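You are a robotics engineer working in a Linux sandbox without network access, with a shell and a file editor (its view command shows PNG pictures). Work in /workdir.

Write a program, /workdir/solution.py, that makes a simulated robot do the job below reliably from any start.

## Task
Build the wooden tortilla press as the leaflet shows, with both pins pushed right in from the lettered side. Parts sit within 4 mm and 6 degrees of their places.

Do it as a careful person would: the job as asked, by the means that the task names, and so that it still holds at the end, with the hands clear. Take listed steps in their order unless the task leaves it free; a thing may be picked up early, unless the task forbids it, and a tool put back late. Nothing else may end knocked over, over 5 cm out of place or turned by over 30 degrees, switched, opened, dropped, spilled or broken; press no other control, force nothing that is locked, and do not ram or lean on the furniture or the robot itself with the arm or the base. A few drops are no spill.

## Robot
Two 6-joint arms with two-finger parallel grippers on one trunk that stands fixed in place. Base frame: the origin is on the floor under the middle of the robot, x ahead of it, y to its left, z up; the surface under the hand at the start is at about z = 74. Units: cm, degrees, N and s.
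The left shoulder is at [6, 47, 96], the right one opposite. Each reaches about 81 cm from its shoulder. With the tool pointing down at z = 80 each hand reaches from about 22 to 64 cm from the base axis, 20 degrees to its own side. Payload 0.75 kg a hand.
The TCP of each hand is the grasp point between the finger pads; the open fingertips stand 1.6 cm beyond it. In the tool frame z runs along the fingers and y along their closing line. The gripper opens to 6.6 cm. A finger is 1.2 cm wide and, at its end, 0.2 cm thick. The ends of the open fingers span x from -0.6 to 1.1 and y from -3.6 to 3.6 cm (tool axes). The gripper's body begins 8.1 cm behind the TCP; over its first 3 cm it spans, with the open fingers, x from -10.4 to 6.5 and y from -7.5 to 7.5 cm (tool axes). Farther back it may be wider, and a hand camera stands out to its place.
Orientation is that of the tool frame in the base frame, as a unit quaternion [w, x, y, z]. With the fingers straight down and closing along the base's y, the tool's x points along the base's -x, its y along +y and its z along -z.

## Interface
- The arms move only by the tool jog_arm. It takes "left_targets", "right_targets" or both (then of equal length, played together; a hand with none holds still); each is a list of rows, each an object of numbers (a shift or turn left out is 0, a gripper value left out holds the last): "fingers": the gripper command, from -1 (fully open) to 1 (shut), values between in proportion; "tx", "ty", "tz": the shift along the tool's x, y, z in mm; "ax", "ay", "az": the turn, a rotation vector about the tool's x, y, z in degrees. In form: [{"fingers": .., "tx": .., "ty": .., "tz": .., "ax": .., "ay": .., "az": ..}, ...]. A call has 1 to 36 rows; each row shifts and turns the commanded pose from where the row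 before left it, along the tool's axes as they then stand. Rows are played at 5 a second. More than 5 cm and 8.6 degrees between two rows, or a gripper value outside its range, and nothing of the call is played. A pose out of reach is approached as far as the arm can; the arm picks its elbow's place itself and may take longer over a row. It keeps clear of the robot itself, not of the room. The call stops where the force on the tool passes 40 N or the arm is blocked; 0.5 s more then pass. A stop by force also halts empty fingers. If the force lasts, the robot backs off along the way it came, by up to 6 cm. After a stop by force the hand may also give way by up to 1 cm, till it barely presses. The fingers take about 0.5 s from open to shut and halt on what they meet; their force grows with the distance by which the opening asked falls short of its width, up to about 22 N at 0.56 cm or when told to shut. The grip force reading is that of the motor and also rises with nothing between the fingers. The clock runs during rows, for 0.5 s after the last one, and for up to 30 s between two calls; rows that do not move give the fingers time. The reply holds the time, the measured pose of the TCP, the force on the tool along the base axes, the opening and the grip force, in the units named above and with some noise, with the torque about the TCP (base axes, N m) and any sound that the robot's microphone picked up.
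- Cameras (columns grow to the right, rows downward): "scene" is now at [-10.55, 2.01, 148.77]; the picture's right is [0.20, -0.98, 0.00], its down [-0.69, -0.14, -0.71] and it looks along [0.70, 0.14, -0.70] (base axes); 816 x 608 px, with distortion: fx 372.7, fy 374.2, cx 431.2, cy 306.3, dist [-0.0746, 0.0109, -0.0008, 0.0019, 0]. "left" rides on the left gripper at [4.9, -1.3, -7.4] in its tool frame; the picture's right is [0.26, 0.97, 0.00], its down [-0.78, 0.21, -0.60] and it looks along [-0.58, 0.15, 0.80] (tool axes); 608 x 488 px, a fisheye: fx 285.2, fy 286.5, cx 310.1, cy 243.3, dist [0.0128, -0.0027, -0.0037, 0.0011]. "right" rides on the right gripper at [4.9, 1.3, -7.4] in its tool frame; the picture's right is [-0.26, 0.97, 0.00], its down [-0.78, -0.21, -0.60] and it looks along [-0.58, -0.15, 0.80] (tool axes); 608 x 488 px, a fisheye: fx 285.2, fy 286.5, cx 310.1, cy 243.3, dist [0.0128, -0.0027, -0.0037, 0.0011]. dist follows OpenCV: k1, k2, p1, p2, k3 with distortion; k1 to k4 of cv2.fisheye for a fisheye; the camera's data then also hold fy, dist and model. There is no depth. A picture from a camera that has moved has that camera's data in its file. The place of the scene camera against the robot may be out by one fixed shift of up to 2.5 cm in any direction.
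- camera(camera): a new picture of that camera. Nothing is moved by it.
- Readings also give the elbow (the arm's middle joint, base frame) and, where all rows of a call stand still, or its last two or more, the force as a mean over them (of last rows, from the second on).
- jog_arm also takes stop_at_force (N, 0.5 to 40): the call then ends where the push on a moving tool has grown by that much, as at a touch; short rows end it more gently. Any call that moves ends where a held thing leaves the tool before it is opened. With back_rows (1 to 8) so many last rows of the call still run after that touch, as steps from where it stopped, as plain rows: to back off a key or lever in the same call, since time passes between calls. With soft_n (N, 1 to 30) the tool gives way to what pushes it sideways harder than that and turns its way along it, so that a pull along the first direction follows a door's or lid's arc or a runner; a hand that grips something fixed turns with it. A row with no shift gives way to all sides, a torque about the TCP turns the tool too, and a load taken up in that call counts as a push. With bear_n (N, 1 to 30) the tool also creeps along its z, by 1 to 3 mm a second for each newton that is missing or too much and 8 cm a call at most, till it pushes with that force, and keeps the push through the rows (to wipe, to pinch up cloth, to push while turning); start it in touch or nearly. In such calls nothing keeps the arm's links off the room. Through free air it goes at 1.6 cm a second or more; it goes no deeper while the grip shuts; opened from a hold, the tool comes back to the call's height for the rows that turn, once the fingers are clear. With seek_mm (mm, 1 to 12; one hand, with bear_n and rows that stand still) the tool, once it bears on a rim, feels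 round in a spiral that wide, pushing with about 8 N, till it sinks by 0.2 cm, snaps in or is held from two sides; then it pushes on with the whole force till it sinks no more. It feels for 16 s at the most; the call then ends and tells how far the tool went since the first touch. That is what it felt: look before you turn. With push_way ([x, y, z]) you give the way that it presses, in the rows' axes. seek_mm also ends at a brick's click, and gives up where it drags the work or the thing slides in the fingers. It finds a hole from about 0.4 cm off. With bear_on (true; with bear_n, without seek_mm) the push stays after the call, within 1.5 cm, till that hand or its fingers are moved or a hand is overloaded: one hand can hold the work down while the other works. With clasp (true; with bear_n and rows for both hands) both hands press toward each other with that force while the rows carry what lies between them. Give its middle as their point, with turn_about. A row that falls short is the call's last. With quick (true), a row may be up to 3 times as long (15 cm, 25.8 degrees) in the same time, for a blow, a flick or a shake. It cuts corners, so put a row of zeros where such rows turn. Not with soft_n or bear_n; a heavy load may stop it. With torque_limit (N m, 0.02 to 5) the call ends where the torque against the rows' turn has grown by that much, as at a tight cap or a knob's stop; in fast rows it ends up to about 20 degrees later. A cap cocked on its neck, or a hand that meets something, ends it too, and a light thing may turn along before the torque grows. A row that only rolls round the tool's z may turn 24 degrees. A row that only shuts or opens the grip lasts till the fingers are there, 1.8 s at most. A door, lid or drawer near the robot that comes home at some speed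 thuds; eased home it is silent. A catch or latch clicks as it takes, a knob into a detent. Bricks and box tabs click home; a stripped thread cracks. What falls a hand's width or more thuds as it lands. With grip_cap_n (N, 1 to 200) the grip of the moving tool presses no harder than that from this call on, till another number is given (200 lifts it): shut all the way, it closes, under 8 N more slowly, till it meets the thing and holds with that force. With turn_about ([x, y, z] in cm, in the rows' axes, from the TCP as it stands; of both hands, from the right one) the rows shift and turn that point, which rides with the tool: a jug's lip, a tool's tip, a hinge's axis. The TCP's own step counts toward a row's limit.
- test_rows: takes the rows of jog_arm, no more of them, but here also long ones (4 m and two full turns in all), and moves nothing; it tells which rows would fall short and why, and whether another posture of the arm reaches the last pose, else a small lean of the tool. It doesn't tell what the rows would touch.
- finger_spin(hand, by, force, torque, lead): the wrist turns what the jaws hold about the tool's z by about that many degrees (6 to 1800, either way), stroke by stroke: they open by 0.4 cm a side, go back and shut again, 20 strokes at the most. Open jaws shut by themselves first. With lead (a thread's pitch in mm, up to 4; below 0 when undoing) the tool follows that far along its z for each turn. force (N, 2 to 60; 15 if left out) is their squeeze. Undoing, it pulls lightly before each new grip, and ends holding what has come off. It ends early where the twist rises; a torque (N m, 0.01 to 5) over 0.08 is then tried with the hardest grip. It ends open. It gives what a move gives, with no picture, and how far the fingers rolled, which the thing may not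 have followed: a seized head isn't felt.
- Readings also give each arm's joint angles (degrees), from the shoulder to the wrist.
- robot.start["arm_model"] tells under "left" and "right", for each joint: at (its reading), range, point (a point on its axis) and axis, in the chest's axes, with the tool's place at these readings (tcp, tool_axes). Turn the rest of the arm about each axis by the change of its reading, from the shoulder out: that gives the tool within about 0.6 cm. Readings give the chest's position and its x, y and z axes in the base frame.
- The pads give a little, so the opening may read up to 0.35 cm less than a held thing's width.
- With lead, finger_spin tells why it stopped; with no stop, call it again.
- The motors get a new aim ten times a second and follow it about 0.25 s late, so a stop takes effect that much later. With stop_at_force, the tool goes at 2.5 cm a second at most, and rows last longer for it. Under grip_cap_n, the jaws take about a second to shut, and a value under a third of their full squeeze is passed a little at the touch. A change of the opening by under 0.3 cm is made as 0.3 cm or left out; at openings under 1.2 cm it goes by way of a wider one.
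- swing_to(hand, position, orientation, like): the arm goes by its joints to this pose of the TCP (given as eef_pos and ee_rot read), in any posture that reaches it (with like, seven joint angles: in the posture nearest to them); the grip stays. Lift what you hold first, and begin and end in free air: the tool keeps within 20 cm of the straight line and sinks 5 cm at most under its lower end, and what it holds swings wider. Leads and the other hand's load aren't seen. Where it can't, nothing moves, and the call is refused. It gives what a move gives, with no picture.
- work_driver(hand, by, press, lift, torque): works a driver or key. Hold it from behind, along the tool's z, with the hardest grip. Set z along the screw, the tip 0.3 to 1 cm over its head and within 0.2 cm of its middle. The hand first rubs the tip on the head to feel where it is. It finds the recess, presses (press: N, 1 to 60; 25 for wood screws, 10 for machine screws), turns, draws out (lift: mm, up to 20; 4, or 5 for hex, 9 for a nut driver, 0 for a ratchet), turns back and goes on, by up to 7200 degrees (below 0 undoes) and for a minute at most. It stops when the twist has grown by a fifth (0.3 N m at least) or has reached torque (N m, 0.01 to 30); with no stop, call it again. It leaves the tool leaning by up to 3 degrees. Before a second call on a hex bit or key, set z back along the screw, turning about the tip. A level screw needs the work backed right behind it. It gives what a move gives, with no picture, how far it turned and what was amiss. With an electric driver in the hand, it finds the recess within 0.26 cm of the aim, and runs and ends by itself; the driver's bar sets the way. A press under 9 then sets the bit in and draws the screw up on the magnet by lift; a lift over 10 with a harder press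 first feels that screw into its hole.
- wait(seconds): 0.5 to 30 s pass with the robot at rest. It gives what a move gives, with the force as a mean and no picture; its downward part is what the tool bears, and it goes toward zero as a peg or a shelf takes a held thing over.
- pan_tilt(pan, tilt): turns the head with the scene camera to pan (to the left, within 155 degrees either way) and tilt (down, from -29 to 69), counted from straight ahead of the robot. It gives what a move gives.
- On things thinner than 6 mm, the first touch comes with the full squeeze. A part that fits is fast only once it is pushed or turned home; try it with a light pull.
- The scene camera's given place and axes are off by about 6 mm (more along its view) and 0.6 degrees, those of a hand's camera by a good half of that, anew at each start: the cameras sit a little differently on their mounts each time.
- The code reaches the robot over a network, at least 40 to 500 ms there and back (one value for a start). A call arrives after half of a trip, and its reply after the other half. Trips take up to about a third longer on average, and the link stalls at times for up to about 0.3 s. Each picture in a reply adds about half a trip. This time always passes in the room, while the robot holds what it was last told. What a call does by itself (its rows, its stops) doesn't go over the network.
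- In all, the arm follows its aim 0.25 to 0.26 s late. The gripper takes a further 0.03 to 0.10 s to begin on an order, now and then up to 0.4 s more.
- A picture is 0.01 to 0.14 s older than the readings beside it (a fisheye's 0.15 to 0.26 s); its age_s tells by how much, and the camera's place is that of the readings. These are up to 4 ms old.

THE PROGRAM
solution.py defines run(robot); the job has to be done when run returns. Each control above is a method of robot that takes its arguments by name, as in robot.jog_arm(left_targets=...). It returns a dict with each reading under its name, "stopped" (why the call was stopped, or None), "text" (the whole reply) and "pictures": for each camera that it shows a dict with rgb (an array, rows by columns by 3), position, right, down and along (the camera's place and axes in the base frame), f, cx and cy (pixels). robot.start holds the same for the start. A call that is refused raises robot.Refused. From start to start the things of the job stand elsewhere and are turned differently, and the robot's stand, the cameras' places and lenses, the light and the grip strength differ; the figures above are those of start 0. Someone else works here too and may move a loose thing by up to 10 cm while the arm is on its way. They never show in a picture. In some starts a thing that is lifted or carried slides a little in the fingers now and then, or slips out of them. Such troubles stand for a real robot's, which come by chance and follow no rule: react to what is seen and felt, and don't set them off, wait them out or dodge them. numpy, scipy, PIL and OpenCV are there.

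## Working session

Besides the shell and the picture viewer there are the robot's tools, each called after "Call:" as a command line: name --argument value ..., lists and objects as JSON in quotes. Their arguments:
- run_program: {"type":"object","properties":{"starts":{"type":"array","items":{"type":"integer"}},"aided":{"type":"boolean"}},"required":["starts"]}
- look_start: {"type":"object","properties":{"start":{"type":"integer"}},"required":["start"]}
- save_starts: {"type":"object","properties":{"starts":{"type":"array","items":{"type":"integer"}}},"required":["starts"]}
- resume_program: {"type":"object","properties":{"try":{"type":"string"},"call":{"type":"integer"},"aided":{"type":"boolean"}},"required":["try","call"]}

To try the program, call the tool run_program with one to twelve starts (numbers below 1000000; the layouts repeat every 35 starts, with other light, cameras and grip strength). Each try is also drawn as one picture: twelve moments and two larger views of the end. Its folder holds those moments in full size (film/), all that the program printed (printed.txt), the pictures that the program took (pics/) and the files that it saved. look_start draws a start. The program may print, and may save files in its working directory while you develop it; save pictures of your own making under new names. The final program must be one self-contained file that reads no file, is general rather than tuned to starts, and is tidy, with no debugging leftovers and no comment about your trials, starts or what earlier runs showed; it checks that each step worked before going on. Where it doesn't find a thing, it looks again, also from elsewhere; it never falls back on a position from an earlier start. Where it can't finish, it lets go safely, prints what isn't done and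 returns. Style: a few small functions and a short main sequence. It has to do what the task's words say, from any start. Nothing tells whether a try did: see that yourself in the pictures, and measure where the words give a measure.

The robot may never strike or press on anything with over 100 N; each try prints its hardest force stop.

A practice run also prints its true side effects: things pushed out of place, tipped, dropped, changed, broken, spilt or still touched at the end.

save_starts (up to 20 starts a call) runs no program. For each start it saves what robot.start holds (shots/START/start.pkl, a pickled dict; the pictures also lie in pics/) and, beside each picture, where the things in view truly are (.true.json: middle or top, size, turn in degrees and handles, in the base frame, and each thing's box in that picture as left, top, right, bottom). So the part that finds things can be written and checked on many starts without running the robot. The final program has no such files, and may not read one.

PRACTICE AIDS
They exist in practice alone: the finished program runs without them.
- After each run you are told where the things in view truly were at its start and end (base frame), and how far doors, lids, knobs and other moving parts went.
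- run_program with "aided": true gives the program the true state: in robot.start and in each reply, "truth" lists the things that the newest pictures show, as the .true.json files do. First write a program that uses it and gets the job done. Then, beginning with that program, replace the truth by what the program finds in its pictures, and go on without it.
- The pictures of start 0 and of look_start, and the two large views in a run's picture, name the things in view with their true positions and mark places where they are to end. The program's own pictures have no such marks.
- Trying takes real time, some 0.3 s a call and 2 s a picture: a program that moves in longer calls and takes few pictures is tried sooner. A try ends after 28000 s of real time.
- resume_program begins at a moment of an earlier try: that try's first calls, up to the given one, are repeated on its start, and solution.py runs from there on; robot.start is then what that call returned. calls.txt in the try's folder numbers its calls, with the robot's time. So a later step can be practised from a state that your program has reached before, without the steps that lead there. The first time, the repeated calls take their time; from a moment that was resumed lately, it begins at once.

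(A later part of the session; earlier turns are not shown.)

View /workdir/tmp/v.jpg

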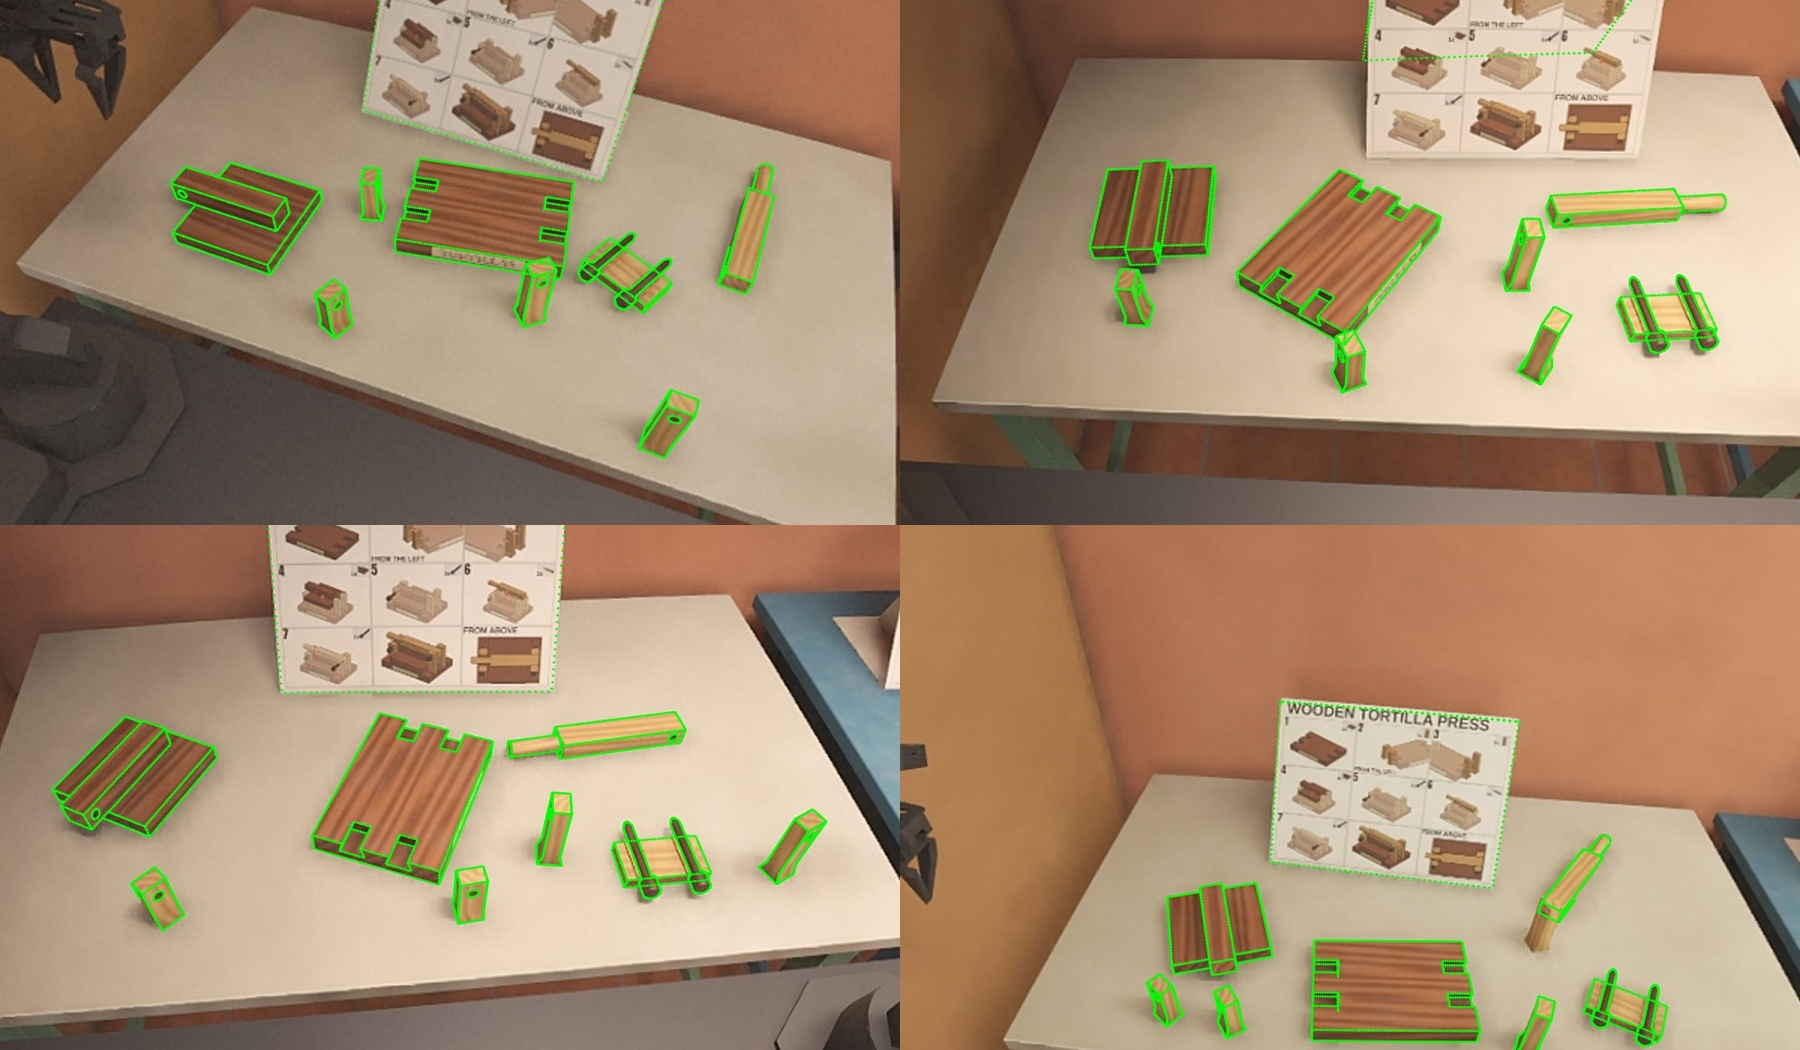

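Call:
run_program --starts '[47,48,49,50,51,52,53,54,55,56,57,58]' --aided true

```text
start 47: the program ran to its end; ended at 381 s after 204 calls; force stops 1, the hardest at 40 N; side effects: none; picture: runs/018_start47/film.png
truly, at the start (base frame, cm): wooden press base middle [41.7, 8.0, 75.4], turned -99.0 degrees; short wooden post middle [61.1, 11.3, 77.6], turned 172.0 degrees; short wooden post middle [35.9, 40.8, 77.6], turned -67.0 degrees; tall wooden post middle [34.5, -10.0, 79.0], turned 80.0 degrees; tall wooden post middle [52.8, -33.4, 79.0], turned -58.0 degrees; wooden press plate middle [66.7, 36.7, 76.6], turned -87.0 degrees; wooden press lever middle [69.7, -38.1, 75.3], turned 91.0 degrees; wooden pin middle [44.7, -13.8, 76.2], turned -90.0 degrees; wooden pin middle [44.8, -20.2, 76.2], turned -90.0 degrees; pin rest middle [44.9, -17.0, 75.0], turned -90.0 degrees
truly, at the end (base frame, cm): wooden press base middle [38.5, 5.4, 75.4], turned -85.0 degrees; short wooden post middle [44.8, 0.4, 78.1], turned -16.0 degrees; short wooden post middle [40.8, 15.5, 78.8], turned 96.0 degrees; tall wooden post middle [34.5, -10.0, 79.0], turned 80.0 degrees; tall wooden post middle [52.8, -33.4, 79.0], turned -58.0 degrees; wooden press plate middle [66.7, 36.7, 76.6], turned -87.0 degrees; wooden press lever middle [69.7, -38.1, 75.3], turned 91.0 degrees; wooden pin middle [44.7, -13.8, 76.2], turned -90.0 degrees; wooden pin middle [44.8, -20.2, 76.2], turned -90.0 degrees; husk tamale middle [43.0, -83.8, 76.8], turned -90.0 degrees
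the left arm was stopped: stopped in row 19 (left hand): the force on the tool passed its limit at 40 N (the readings are from after the stop); the commanded pose is now the measured one
short post 2 is not in
the short post is not in the hand as it should be
the short post can't be moved to a better place
the short post can't be moved to a better place
the short post can't be moved to a better place
the short post can't be moved to a better place
the short post can't be moved to a better place
the short post can't be moved to a better place
the short post can't be moved to a better place
the short post can't be moved to a better place
the short post can't be moved to a better place
the short post can't be moved to a better place
the short post can't be moved to a better place
Not done: short post 2, tall post 1, tall post 2, plate, pin 1, lever, pin 2

start 48: the program ran to its end; ended at 1483 s after 706 calls; force stops 0; side effects: none; picture: runs/018_start48/film.png
truly, at the start (base frame, cm): wooden press base middle [45.3, -2.8, 75.4], turned 96.0 degrees; short wooden post middle [37.7, 30.4, 77.6], turned 53.0 degrees; short wooden post middle [36.8, 20.4, 77.6], turned -144.0 degrees; tall wooden post middle [37.6, -22.7, 79.0], turned -18.0 degrees; tall wooden post middle [58.1, -26.9, 79.0], turned -159.0 degrees; wooden press plate middle [53.8, 26.4, 76.6], turned 20.0 degrees; wooden press lever middle [76.4, -37.4, 75.3], turned 146.0 degrees; wooden pin middle [46.6, -35.3, 76.2], turned -113.0 degrees; wooden pin middle [44.1, -41.2, 76.2], turned -113.0 degrees; pin rest middle [45.5, -38.4, 75.0], turned -113.0 degrees
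truly, at the end (base frame, cm): wooden press base middle [38.5, 0.7, 75.4], turned -91.0 degrees; short wooden post middle [41.9, 10.4, 78.8], turned -91.0 degrees; short wooden post middle [36.8, 20.4, 77.6], turned -144.0 degrees; tall wooden post middle [41.4, -9.3, 80.2], turned 88.0 degrees; tall wooden post middle [35.6, 10.6, 80.2], turned -91.0 degrees; wooden press plate middle [56.0, 32.1, 76.6], turned 19.0 degrees; wooden press lever middle [76.4, -37.4, 75.3], turned 146.0 degrees; wooden pin middle [46.6, -35.3, 76.2], turned -113.0 degrees; wooden pin middle [44.1, -41.2, 76.2], turned -113.0 degrees; pin rest middle [45.5, -38.4, 75.0], turned -113.0 degrees
the tall post is not where it was
the tall post is not where it was
the tall post is not where it was
the tall post is not where it was
the tall post can't be moved to a better place
the tall post can't be moved to a better place
the tall post is not where it was
the tall post is not where it was
the tall post is not where it was
the tall post is not where it was
the tall post is not where it was
the tall post is not where it was
Not done: tall post 2, plate, pin 1, lever, pin 2

start 49: the program ran to its end; ended at 476 s after 241 calls; force stops 0; side effects: none; picture: runs/018_start49/film.png
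truly, at the start (base frame, cm): wooden press base middle [39.9, 20.6, 75.4], turned -106.0 degrees; short wooden post middle [25.3, 42.7, 77.6], turned 118.0 degrees; short wooden post middle [57.8, 27.0, 77.6], turned -115.0 degrees; tall wooden post middle [25.1, 22.3, 79.0], turned 176.0 degrees; tall wooden post middle [33.8, -3.8, 79.0], turned -167.0 degrees; wooden press plate middle [50.4, 55.1, 76.6], turned 168.0 degrees; wooden press lever middle [57.0, 9.4, 75.3], turned -88.0 degrees; wooden pin middle [46.9, -6.0, 76.2], turned -72.0 degrees; wooden pin middle [48.9, -12.0, 76.2], turned -72.0 degrees; pin rest middle [48.1, -9.0, 75.0], turned -72.0 degrees
truly, at the end (base frame, cm): wooden press base middle [29.8, -0.8, 75.4], turned -90.0 degrees; short wooden post middle [26.6, -10.6, 78.8], turned -90.0 degrees; short wooden post middle [62.8, 24.0, 75.3], turned -167.0 degrees; tall wooden post middle [24.2, 22.3, 79.0], turned 159.0 degrees; tall wooden post middle [25.8, -23.5, 79.0], turned 71.0 degrees; wooden press plate middle [50.4, 55.1, 76.6], turned 168.0 degrees; wooden press lever middle [57.0, 9.4, 75.3], turned -88.0 degrees; wooden pin middle [46.9, -6.0, 76.2], turned -72.0 degrees; wooden pin middle [48.9, -12.0, 76.2], turned -72.0 degrees; husk tamale middle [33.0, -63.8, 76.8], turned -90.0 degrees; husk tamale middle [33.0, -71.6, 76.8], turned -90.0 degrees; husk tamale middle [47.8, -67.7, 76.8], turned -90.0 degrees; husk tamale middle [33.0, -79.4, 76.8], turned -90.0 degrees; tamale board middle [40.5, -75.5, 74.6], turned -90.0 degrees; husk tamale middle [47.8, -75.5, 76.8], turned -90.0 degrees; husk tamale middle [33.0, -87.2, 76.8], turned -90.0 degrees
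the base is not where it was
short post 2 is not in
the left arm was stopped: stopped in row 5 (left hand): the held thing left the tool; the commanded pose is now the measured one
the short post can't be moved to a better place
the short post can't be moved to a better place
the short post can't be moved to a better place
the short post can't be moved to a better place
the short post can't be moved to a better place
the short post can't be moved to a better place
the short post can't be moved to a better place
the short post can't be moved to a better place
the short post can't be moved to a better place
the short post can't be moved to a better place
Not done: short post 2, tall post 1, tall post 2, plate, pin 1, lever, pin 2

start 50: the program ran to its end; ended at 1043 s after 820 calls; force stops 0; side effects: none; picture: runs/018_start50/film.png
truly, at the start (base frame, cm): wooden press base middle [52.0, 12.2, 75.4], turned 155.0 degrees; short wooden post middle [43.9, 30.9, 77.6], turned -72.0 degrees; short wooden post middle [35.8, 40.6, 77.6], turned -178.0 degrees; tall wooden post middle [38.0, -24.6, 79.0], turned -133.0 degrees; tall wooden post middle [32.4, -18.1, 79.0], turned 152.0 degrees; wooden press plate middle [51.9, 48.1, 76.6], turned -15.0 degrees; wooden press lever middle [46.7, -7.1, 75.3], turned -2.0 degrees; wooden pin middle [52.1, -15.6, 76.2], turned -110.0 degrees; wooden pin middle [50.0, -21.6, 76.2], turned -110.0 degrees; pin rest middle [51.2, -18.7, 75.0], turned -110.0 degrees
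truly, at the end (base frame, cm): wooden press base middle [40.9, 6.2, 75.4], turned -82.0 degrees; short wooden post middle [36.4, 15.6, 78.8], turned 99.0 degrees; short wooden post middle [42.6, 16.4, 78.8], turned 98.0 degrees; tall wooden post middle [45.4, -3.1, 80.2], turned 98.0 degrees; tall wooden post middle [39.1, -3.9, 80.3], turned 97.0 degrees; wooden press plate middle [40.7, 7.9, 79.4], turned -82.0 degrees; wooden press lever middle [41.1, 7.9, 83.3], turned -85.0 degrees; wooden pin middle [40.9, -3.6, 83.3], turned -83.0 degrees; wooden pin middle [8.4, 14.5, 5.5], turned -98.0 degrees; husk tamale middle [38.0, -78.8, 76.8], turned -90.0 degrees; husk tamale middle [38.0, -86.6, 76.8], turned -90.0 degrees
pin 1 does not go in
the fingers missed the pin
the fingers missed the pin
tall post 2 is out of reach
tall post 2 is out of reach
Not done: pin 1

start 51: the program ran to its end; ended at 663 s after 363 calls; force stops 2, the hardest at 40 N; side effects: none; picture: runs/018_start51/film.png
truly, at the start (base frame, cm): wooden press base middle [35.2, 1.9, 75.4], turned -82.0 degrees; short wooden post middle [39.8, 38.2, 77.6], turned 149.0 degrees; short wooden post middle [47.6, 20.1, 77.6], turned 95.0 degrees; tall wooden post middle [57.7, 0.9, 79.0], turned -88.0 degrees; tall wooden post middle [48.6, -12.1, 79.0], turned -8.0 degrees; wooden press plate middle [55.8, 47.4, 76.6], turned -112.0 degrees; wooden press lever middle [68.1, -32.9, 75.3], turned 96.0 degrees; wooden pin middle [48.3, -19.8, 76.2], turned -108.0 degrees; wooden pin middle [46.3, -25.8, 76.2], turned -108.0 degrees; pin rest middle [47.4, -22.9, 75.0], turned -108.0 degrees
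truly, at the end (base frame, cm): wooden press base middle [39.6, 3.9, 75.4], turned -48.0 degrees; short wooden post middle [35.3, 28.6, 75.6], turned -60.0 degrees; short wooden post middle [28.4, 24.1, 75.6], turned 145.0 degrees; tall wooden post middle [32.0, 20.9, 75.6], turned 69.0 degrees; tall wooden post middle [49.9, -2.9, 80.3], turned 132.0 degrees; wooden press plate middle [55.8, 47.4, 76.6], turned -112.0 degrees; wooden press lever middle [68.1, -32.9, 75.3], turned 96.0 degrees; wooden pin middle [48.3, -19.8, 76.2], turned -108.0 degrees; wooden pin middle [46.3, -25.8, 76.2], turned -108.0 degrees; husk tamale middle [38.0, -78.8, 76.8], turned -90.0 degrees; husk tamale middle [38.0, -86.6, 76.8], turned -90.0 degrees
the base is not where it was
tall post 2 is not in
the tall post is not in the hand as it should be
the base is not where it was
tall post 2 is not in
the left arm was stopped: stopped in row 17 (left hand): the force on the tool passed its limit at 40 N (the readings are from after the stop); the commanded pose is now the measured one
the left arm was stopped: stopped in row 12 (left hand): the force on the tool passed its limit at 40 N (the readings are from after the stop); the commanded pose is now the measured one
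the tall post can't be moved to a better place
the tall post can't be moved to a better place
the tall post can't be moved to a better place
the tall post can't be moved to a better place
the tall post can't be moved to a better place
the tall post can't be moved to a better place
the tall post can't be moved to a better place
the tall post can't be moved to a better place
the tall post can't be moved to a better place
Not done: tall post 2, plate, pin 1, lever, pin 2

start 52: the program ran to its end; ended at 957 s after 535 calls; force stops 0; side effects: none; picture: runs/018_start52/film.png
truly, at the start (base frame, cm): wooden press base middle [55.4, 4.1, 75.4], turned -32.0 degrees; short wooden post middle [35.8, 2.5, 77.6], turned 25.0 degrees; short wooden post middle [44.2, 30.1, 77.6], turned -180.0 degrees; tall wooden post middle [38.0, -20.3, 79.0], turned -33.0 degrees; tall wooden post middle [52.1, -19.4, 79.0], turned 3.0 degrees; wooden press plate middle [60.7, 31.1, 76.6], turned 4.0 degrees; wooden press lever middle [66.0, -38.4, 75.3], turned 97.0 degrees; wooden pin middle [45.9, -34.8, 76.2], turned -84.0 degrees; wooden pin middle [46.6, -41.2, 76.2], turned -84.0 degrees; pin rest middle [46.4, -38.1, 75.0], turned -84.0 degrees
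truly, at the end (base frame, cm): wooden press base middle [41.2, 5.7, 75.4], turned -68.0 degrees; short wooden post middle [40.4, 16.0, 78.8], turned 112.0 degrees; short wooden post middle [34.5, 13.7, 78.8], turned 113.0 degrees; tall wooden post middle [42.0, -4.7, 80.2], turned 111.0 degrees; tall wooden post middle [47.8, -2.4, 80.2], turned 114.0 degrees; wooden press plate middle [40.6, 7.3, 79.4], turned -68.0 degrees; wooden press lever middle [40.9, 7.2, 83.3], turned -70.0 degrees; wooden pin middle [36.9, 14.6, 80.4], turned -68.0 degrees; wooden pin middle [43.8, -3.9, 83.3], turned -68.0 degrees; pin rest middle [46.4, -38.1, 75.0], turned -84.0 degrees
tall post 2 is out of reach
tall post 2 is out of reach
The press is built.

start 53: the program ran to its end; ended at 2382 s after 1343 calls; force stops 1, the hardest at 40 N; side effects: none; picture: runs/018_start53/film.png
truly, at the start (base frame, cm): wooden press base middle [54.3, 7.8, 75.4], turned 170.0 degrees; short wooden post middle [42.1, 23.7, 77.6], turned 178.0 degrees; short wooden post middle [59.1, 49.2, 77.6], turned 135.0 degrees; tall wooden post middle [41.6, -7.6, 79.0], turned -69.0 degrees; tall wooden post middle [58.9, -8.3, 79.0], turned 46.0 degrees; wooden press plate middle [68.7, 33.6, 76.6], turned 179.0 degrees; wooden press lever middle [65.2, -34.9, 75.3], turned -170.0 degrees; wooden pin middle [51.0, -17.2, 76.2], turned -89.0 degrees; wooden pin middle [51.1, -23.6, 76.2], turned -89.0 degrees; pin rest middle [51.2, -20.5, 75.0], turned -89.0 degrees
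truly, at the end (base frame, cm): wooden press base middle [39.4, 3.9, 75.4], turned -84.0 degrees; short wooden post middle [35.2, 13.4, 78.8], turned -84.0 degrees; short wooden post middle [41.5, 14.1, 78.8], turned -85.0 degrees; tall wooden post middle [43.7, -5.6, 80.3], turned 96.0 degrees; tall wooden post middle [37.1, -6.2, 80.3], turned 96.0 degrees; wooden press plate middle [39.2, 5.7, 79.4], turned -85.0 degrees; wooden press lever middle [43.2, 1.5, 83.8], turned -110.0 degrees; wooden pin middle [37.5, 13.7, 80.4], turned -84.0 degrees; wooden pin middle [51.7, -23.7, 76.2], turned -89.0 degrees; husk tamale middle [48.0, -78.8, 76.8], turned -90.0 degrees
the base is not where it was
lever does not go in
lever is not in
the right arm was stopped: stopped in row 4 (right hand): the force on the tool passed its limit at 40 N (the readings are from after the stop); the commanded pose is now the measured one
the right arm was stopped: stopped in row 7 (right hand): the held thing left the tool; the commanded pose is now the measured one
the base is not where it was
the base is not where it was
the base is not where it was
pin 2 is not in
can't find: base
the base is not where it was
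pin 2 is not in
the pin can't be moved to a better place
the base is not where it was
pin 2 is not in
can't find: base
the pin can't be moved to a better place
the pin can't be moved to a better place
Not done: lever, pin 2

start 54: the program ran to its end; ended at 487 s after 303 calls; force stops 0; side effects: none; picture: runs/018_start54/film.png
truly, at the start (base frame, cm): wooden press base middle [49.6, -3.7, 75.4], turned -97.0 degrees; short wooden post middle [41.3, 21.4, 77.6], turned 135.0 degrees; short wooden post middle [49.1, 19.1, 77.6], turned -23.0 degrees; tall wooden post middle [34.6, -1.7, 79.0], turned 171.0 degrees; tall wooden post middle [33.3, -12.7, 79.0], turned -24.0 degrees; wooden press plate middle [45.8, 39.3, 76.6], turned 93.0 degrees; wooden press lever middle [70.3, -22.4, 75.3], turned 103.0 degrees; wooden pin middle [48.3, -22.1, 76.2], turned -67.0 degrees; wooden pin middle [50.8, -28.0, 76.2], turned -67.0 degrees; pin rest middle [49.7, -25.1, 75.0], turned -67.0 degrees
truly, at the end (base frame, cm): wooden press base middle [36.9, 0.4, 75.4], turned 159.0 degrees; short wooden post middle [28.9, 6.8, 78.8], turned 159.0 degrees; short wooden post middle [26.7, 1.0, 78.8], turned -20.0 degrees; tall wooden post middle [47.2, -0.1, 80.2], turned 159.0 degrees; tall wooden post middle [28.4, -10.3, 75.6], turned 140.0 degrees; wooden press plate middle [45.8, 39.3, 76.6], turned 93.0 degrees; wooden press lever middle [70.3, -22.4, 75.3], turned 103.0 degrees; wooden pin middle [48.3, -22.1, 76.2], turned -67.0 degrees; wooden pin middle [50.8, -28.0, 76.2], turned -67.0 degrees; husk tamale middle [38.0, -83.8, 76.8], turned -90.0 degrees
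can't tell the lettered side
the tall post can't be moved to a better place
the tall post can't be moved to a better place
the tall post can't be moved to a better place
the tall post can't be moved to a better place
the tall post can't be moved to a better place
the tall post can't be moved to a better place
the tall post can't be moved to a better place
the tall post can't be moved to a better place
the tall post can't be moved to a better place
the tall post can't be moved to a better place
the tall post can't be moved to a better place
Not done: tall post 2, plate, pin 1, lever, pin 2

start 55: the program ran to its end; ended at 731 s after 510 calls; force stops 0; side effects: none; picture: runs/018_start55/film.png
truly, at the start (base frame, cm): wooden press base middle [47.4, 6.2, 75.4], turned -3.0 degrees; short wooden post middle [31.0, 3.4, 77.6], turned 68.0 degrees; short wooden post middle [30.5, 23.4, 77.6], turned -24.0 degrees; tall wooden post middle [58.4, -16.8, 79.0], turned -50.0 degrees; tall wooden post middle [57.3, -7.7, 79.0], turned -86.0 degrees; wooden press plate middle [46.5, 38.6, 76.6], turned 23.0 degrees; wooden press lever middle [48.3, -34.4, 75.3], turned 6.0 degrees; wooden pin middle [46.6, -13.7, 76.2], turned -89.0 degrees; wooden pin middle [46.8, -20.1, 76.2], turned -89.0 degrees; pin rest middle [46.9, -17.0, 75.0], turned -89.0 degrees
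truly, at the end (base frame, cm): wooden press base middle [38.1, 6.4, 75.4], turned -89.0 degrees; short wooden post middle [34.8, 16.1, 78.8], turned -89.0 degrees; short wooden post middle [41.1, 16.2, 78.8], turned -88.0 degrees; tall wooden post middle [41.5, -3.5, 80.2], turned -89.0 degrees; tall wooden post middle [35.2, -3.7, 80.3], turned -89.0 degrees; wooden press plate middle [38.3, 8.0, 79.4], turned -88.0 degrees; wooden press lever middle [38.3, 7.9, 83.3], turned -89.0 degrees; wooden pin middle [37.1, -3.5, 83.3], turned -88.0 degrees; wooden pin middle [37.2, 16.1, 80.4], turned -89.0 degrees; husk tamale middle [38.0, -78.8, 76.8], turned -90.0 degrees; husk tamale middle [38.0, -86.6, 76.8], turned -90.0 degrees
tall post 2 is out of reach
tall post 2 is out of reach
The press is built.

start 56: the program ran to its end; ended at 622 s after 259 calls; force stops 0; side effects: none; picture: runs/018_start56/film.png
truly, at the start (base frame, cm): wooden press base middle [46.3, 5.9, 75.4], turned 32.0 degrees; short wooden post middle [65.1, 13.4, 77.6], turned 127.0 degrees; short wooden post middle [44.7, 28.8, 77.6], turned -80.0 degrees; tall wooden post middle [41.0, -12.2, 79.0], turned -134.0 degrees; tall wooden post middle [59.5, -13.5, 79.0], turned 81.0 degrees; wooden press plate middle [62.1, 36.0, 76.6], turned -165.0 degrees; wooden press lever middle [68.1, -19.7, 75.3], turned 97.0 degrees; wooden pin middle [42.5, -21.1, 76.2], turned -100.0 degrees; wooden pin middle [41.4, -27.4, 76.2], turned -100.0 degrees; pin rest middle [42.1, -24.4, 75.0], turned -100.0 degrees
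truly, at the end (base frame, cm): wooden press base middle [46.5, 14.3, 75.4], turned 35.0 degrees; short wooden post middle [65.1, 13.4, 77.6], turned 127.0 degrees; short wooden post middle [44.7, 28.8, 77.6], turned -80.0 degrees; tall wooden post middle [41.0, -12.2, 79.0], turned -134.0 degrees; tall wooden post middle [59.5, -13.5, 79.0], turned 81.0 degrees; wooden press plate middle [62.1, 36.0, 76.6], turned -165.0 degrees; wooden press lever middle [68.1, -19.7, 75.3], turned 97.0 degrees; wooden pin middle [42.5, -21.1, 76.2], turned -100.0 degrees; wooden pin middle [41.4, -27.4, 76.2], turned -100.0 degrees; husk tamale middle [43.0, -83.8, 76.8], turned -90.0 degrees
the base is not where it was
can't tell the lettered side
can't tell the lettered side
can't tell the lettered side
can't tell the lettered side
can't tell the lettered side
can't tell the lettered side
can't tell the lettered side
can't tell the lettered side
can't tell the lettered side
can't tell the lettered side
can't tell the lettered side
Not done: short post 1, short post 2, tall post 1, tall post 2, plate, pin 1, lever, pin 2

start 57: the program crashed; ended at 709 s after 388 calls; force stops 0; side effects: none; picture: runs/018_start57/film.png
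truly, at the start (base frame, cm): wooden press base middle [45.1, 8.9, 75.4], turned 177.0 degrees; short wooden post middle [51.8, 23.3, 77.6], turned -25.0 degrees; short wooden post middle [30.8, 26.2, 77.6], turned -128.0 degrees; tall wooden post middle [47.5, -7.6, 79.0], turned -142.0 degrees; tall wooden post middle [59.9, -18.2, 79.0], turned 179.0 degrees; wooden press plate middle [62.1, 38.4, 76.6], turned -157.0 degrees; wooden press lever middle [58.6, -39.6, 75.3], turned -3.0 degrees; wooden pin middle [50.7, -22.9, 76.2], turned -97.0 degrees; wooden pin middle [49.9, -29.2, 76.2], turned -97.0 degrees; pin rest middle [50.4, -26.1, 75.0], turned -97.0 degrees
truly, at the end (base frame, cm): wooden press base middle [37.9, 3.3, 75.4], turned -98.0 degrees; short wooden post middle [36.1, 13.5, 78.8], turned -96.0 degrees; short wooden post middle [42.5, 12.7, 78.9], turned 82.0 degrees; tall wooden post middle [39.7, -6.9, 80.2], turned -98.0 degrees; tall wooden post middle [33.4, -6.1, 80.2], turned 83.0 degrees; wooden press plate middle [38.3, 5.0, 79.4], turned -98.0 degrees; wooden press lever middle [56.5, -40.3, 75.3], turned 6.0 degrees; wooden pin middle [38.4, 13.2, 80.5], turned -97.0 degrees; wooden pin middle [49.9, -29.2, 76.2], turned -97.0 degrees; pin rest middle [50.4, -26.1, 75.0], turned -97.0 degrees
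  ~~~~~~~~~~~^^^^^^^^^^^^^^^^^^^^^^^^^^^^^^^^^^^^^^^^^^^^^^^^^^^^^^^^^^^^^^^^^^^^^^^^^^^^^^^^^^^^^^^^
  File "solution.py", line 624, in follow
    self.play(rows + [{"tx": 0.0}])
    ~~~~~~~~~^^^^^^^^^^^^^^^^^^^^^^
  File "solution.py", line 604, in play
    raise Trouble(f"the {self.name} arm was stopped: {reply['stopped']}")
<run_path>.Trouble: the left arm was stopped: stopped in row 24 (left hand): the arm was blocked (hand on the other arm); the commanded pose is now the measured one

During handling of the above exception, another exception occurred:

Traceback (most recent call last):
  File "solution.py", line 1499, in run
    if not next_step(world):
           ~~~~~~~~~^^^^^^^
  File "solution.py", line 1488, in next_step
    assemble(world, seat)
    ~~~~~~~~^^^^^^^^^^^^^
  File "solution.py", line 1459, in assemble
    insertion.run()
    ~~~~~~~~~~~~~^^
  File "solution.py", line 1430, in run
    self.arm.slide(pose(self.base.pose()[:3, :3] @ self.seat.out * (self.seat.gates[0] + 1.5 - self.miss()[0])) @ self.arm.pose(), 0.7, False)
    ~~~~~~~~~~~~~~^^^^^^^^^^^^^^^^^^^^^^^^^^^^^^^^^^^^^^^^^^^^^^^^^^^^^^^^^^^^^^^^^^^^^^^^^^^^^^^^^^^^^^^^^^^^^^^^^^^^^^^^^^^^^^^^^^^^^^^^^^^^
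  File "solution.py", line 634, in slide
    self.follow(self.joints(between(self.pose(), T)), speed, free)
    ~~~~~~~~~~~^^^^^^^^^^^^^^^^^^^^^^^^^^^^^^^^^^^^^^^^^^^^^^^^^^^
  File "solution.py", line 628, in follow
    raise Trouble(f"the {self.name} arm did not get there")
<run_path>.Trouble: the right arm did not get there

During handling of the above exception, another exception occurred:

Traceback (most recent call last):
  File "solution.py", line 1505, in run
    empty_hands(world)
    ~~~~~~~~~~~^^^^^^^
  File "solution.py", line 1473, in empty_hands
    release(arm)
    ~~~~~~~^^^^^
  File "solution.py", line 1224, in release
    arm.slide(pose((0, 0, 4.5)) @ arm.pose(), 1.2)
    ~~~~~~~~~^^^^^^^^^^^^^^^^^^^^^^^^^^^^^^^^^^^^^
  File "solution.py", line 634, in slide
    self.follow(self.joints(between(self.pose(), T)), speed, free)
    ~~~~~~~~~~~^^^^^^^^^^^^^^^^^^^^^^^^^^^^^^^^^^^^^^^^^^^^^^^^^^^
  File "solution.py", line 628, in follow
    raise Trouble(f"the {self.name} arm did not get there")
<run_path>.Trouble: the right arm did not get there

start 58: the program ran to its end; ended at 468 s after 215 calls; force stops 0; side effects: none; picture: runs/018_start58/film.png
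truly, at the start (base frame, cm): wooden press base middle [54.3, -3.2, 75.4], turned -89.0 degrees; short wooden post middle [40.4, 16.5, 77.6], turned 15.0 degrees; short wooden post middle [30.2, 34.9, 77.6], turned -78.0 degrees; tall wooden post middle [35.9, -3.7, 79.0], turned 135.0 degrees; tall wooden post middle [33.1, 3.7, 79.0], turned 38.0 degrees; wooden press plate middle [46.6, 35.8, 76.6], turned -24.0 degrees; wooden press lever middle [60.5, -36.9, 75.3], turned -85.0 degrees; wooden pin middle [37.5, -21.9, 76.2], turned -53.0 degrees; wooden pin middle [41.3, -27.1, 76.2], turned -53.0 degrees; pin rest middle [39.6, -24.5, 75.0], turned -53.0 degrees
truly, at the end (base frame, cm): wooden press base middle [39.7, 1.7, 75.4], turned -86.0 degrees; short wooden post middle [35.7, 15.3, 75.6], turned -165.0 degrees; short wooden post middle [30.2, 34.9, 77.6], turned -78.0 degrees; tall wooden post middle [52.0, -23.7, 79.0], turned -46.0 degrees; tall wooden post middle [29.2, -20.3, 79.0], turned -82.0 degrees; wooden press plate middle [46.6, 35.8, 76.6], turned -24.0 degrees; wooden press lever middle [60.5, -36.9, 75.3], turned -85.0 degrees; wooden pin middle [37.5, -21.9, 76.2], turned -53.0 degrees; wooden pin middle [41.3, -27.1, 76.2], turned -53.0 degrees; pin rest middle [39.6, -24.5, 75.0], turned -53.0 degrees; husk tamale middle [38.0, -88.8, 76.8], turned -90.0 degrees
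the short post is not where it was
the short post can't be moved to a better place
the short post can't be moved to a better place
the short post can't be moved to a better place
the short post can't be moved to a better place
the short post can't be moved to a better place
the short post can't be moved to a better place
the short post can't be moved to a better place
the short post can't be moved to a better place
the short post can't be moved to a better place
the short post can't be moved to a better place
the short post can't be moved to a better place
Not done: short post 1, short post 2, tall post 1, tall post 2, plate, pin 1, lever, pin 2
```

```bash
cd /workdir; cat > sl.py <<'E'
import sys,re
# short log: drops good fits and merges reach lines; 'top' keeps only the main events
f=sys.argv[1]; t0=float(sys.argv[2]) if len(sys.argv)>2 else 0; t1=float(sys.argv[3]) if len(sys.argv)>3 else 1e9
out=[]
for l in open(f+'/log.txt'):
    l=l.rstrip(); w=l.split()
    try:
        if not t0<=float(w[0])<=t1: continue
    except: pass
    if len(w)<2 or w[1]=='opt' or w[1]=='mount' or 'offsets' in l or w[1]=='CHECKPOINT': continue
    if 'top' in sys.argv and w[1] in('pic','reach','at','vantage','slip','gripped','lag','label','plan','find'): continue
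    if w[1]=='pic':
        sc=float(re.search(r' (-?\d+\.\d\d) n ',l).group(1))
        if sc>=0.68 and 'all' not in sys.argv: continue
        l=l.split(' sd ')[0]
    if w[1]=='reach' and out and 'reach' in out[-1]: out[-1]+=' '+w[2]; continue
    l=re.sub(r' +',' ',l).replace('[ ','[')[:150]
    if not out or out[-1].split()[1:]!=l.split()[1:]: out.append(l)
print('\n'.join(out))
E
python3 sl.py runs/018_start47 0 1000 top; python3 sl.py runs/018_start47 255 330 | head -50
```

```text
 0.0 left mount 0.92 [-0.07 -0. 0.15 -0.05 0. 0.05]
 0.0 right mount 0.94 [0.14 0.27 0.28 0.03 0. -0.02]
 59.5 drag base left [-10.2 0. 3.2 0. -0. 0. ] [41.86 7.98 -99.42] [37.86 5.98 -84.42] 3
 86.4 choose short post 1 0.00 left [36.26 40.77 74.01] [0.4 0. 6.2 0. -0. 0. ] [-9.8 3.15 1.2 0. 0. 0. ]
 126.4 SEATED short post 1 [-0.03 0.09 -0.02] [0.4 0. -0.3]
 130.8 choose short post 2 0.83 left [61.46 11.16 73.99] [0.35 0. 6. 0. 30. 0. ] [-9.8 -3.15 1.2 0. 0. 0. ]
 220.3 STOPPED stopped in row 19 (left hand): the force on the tool passed its limit at 40 N (the readings are from after the stop); the commanded pos
 220.3 TROUBLE the left arm was stopped: stopped in row 19 (left hand): the force on the tool passed its limit at 40 N (the readings are from after th
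 225.1 TROUBLE short post 2 is not in
 235.3 SOUND ['heard: thud']
 250.7 TROUBLE the short post can't be moved to a better place
 380.6 real s 604.77
 262.9 TROUBLE the short post can't be moved to a better place
```

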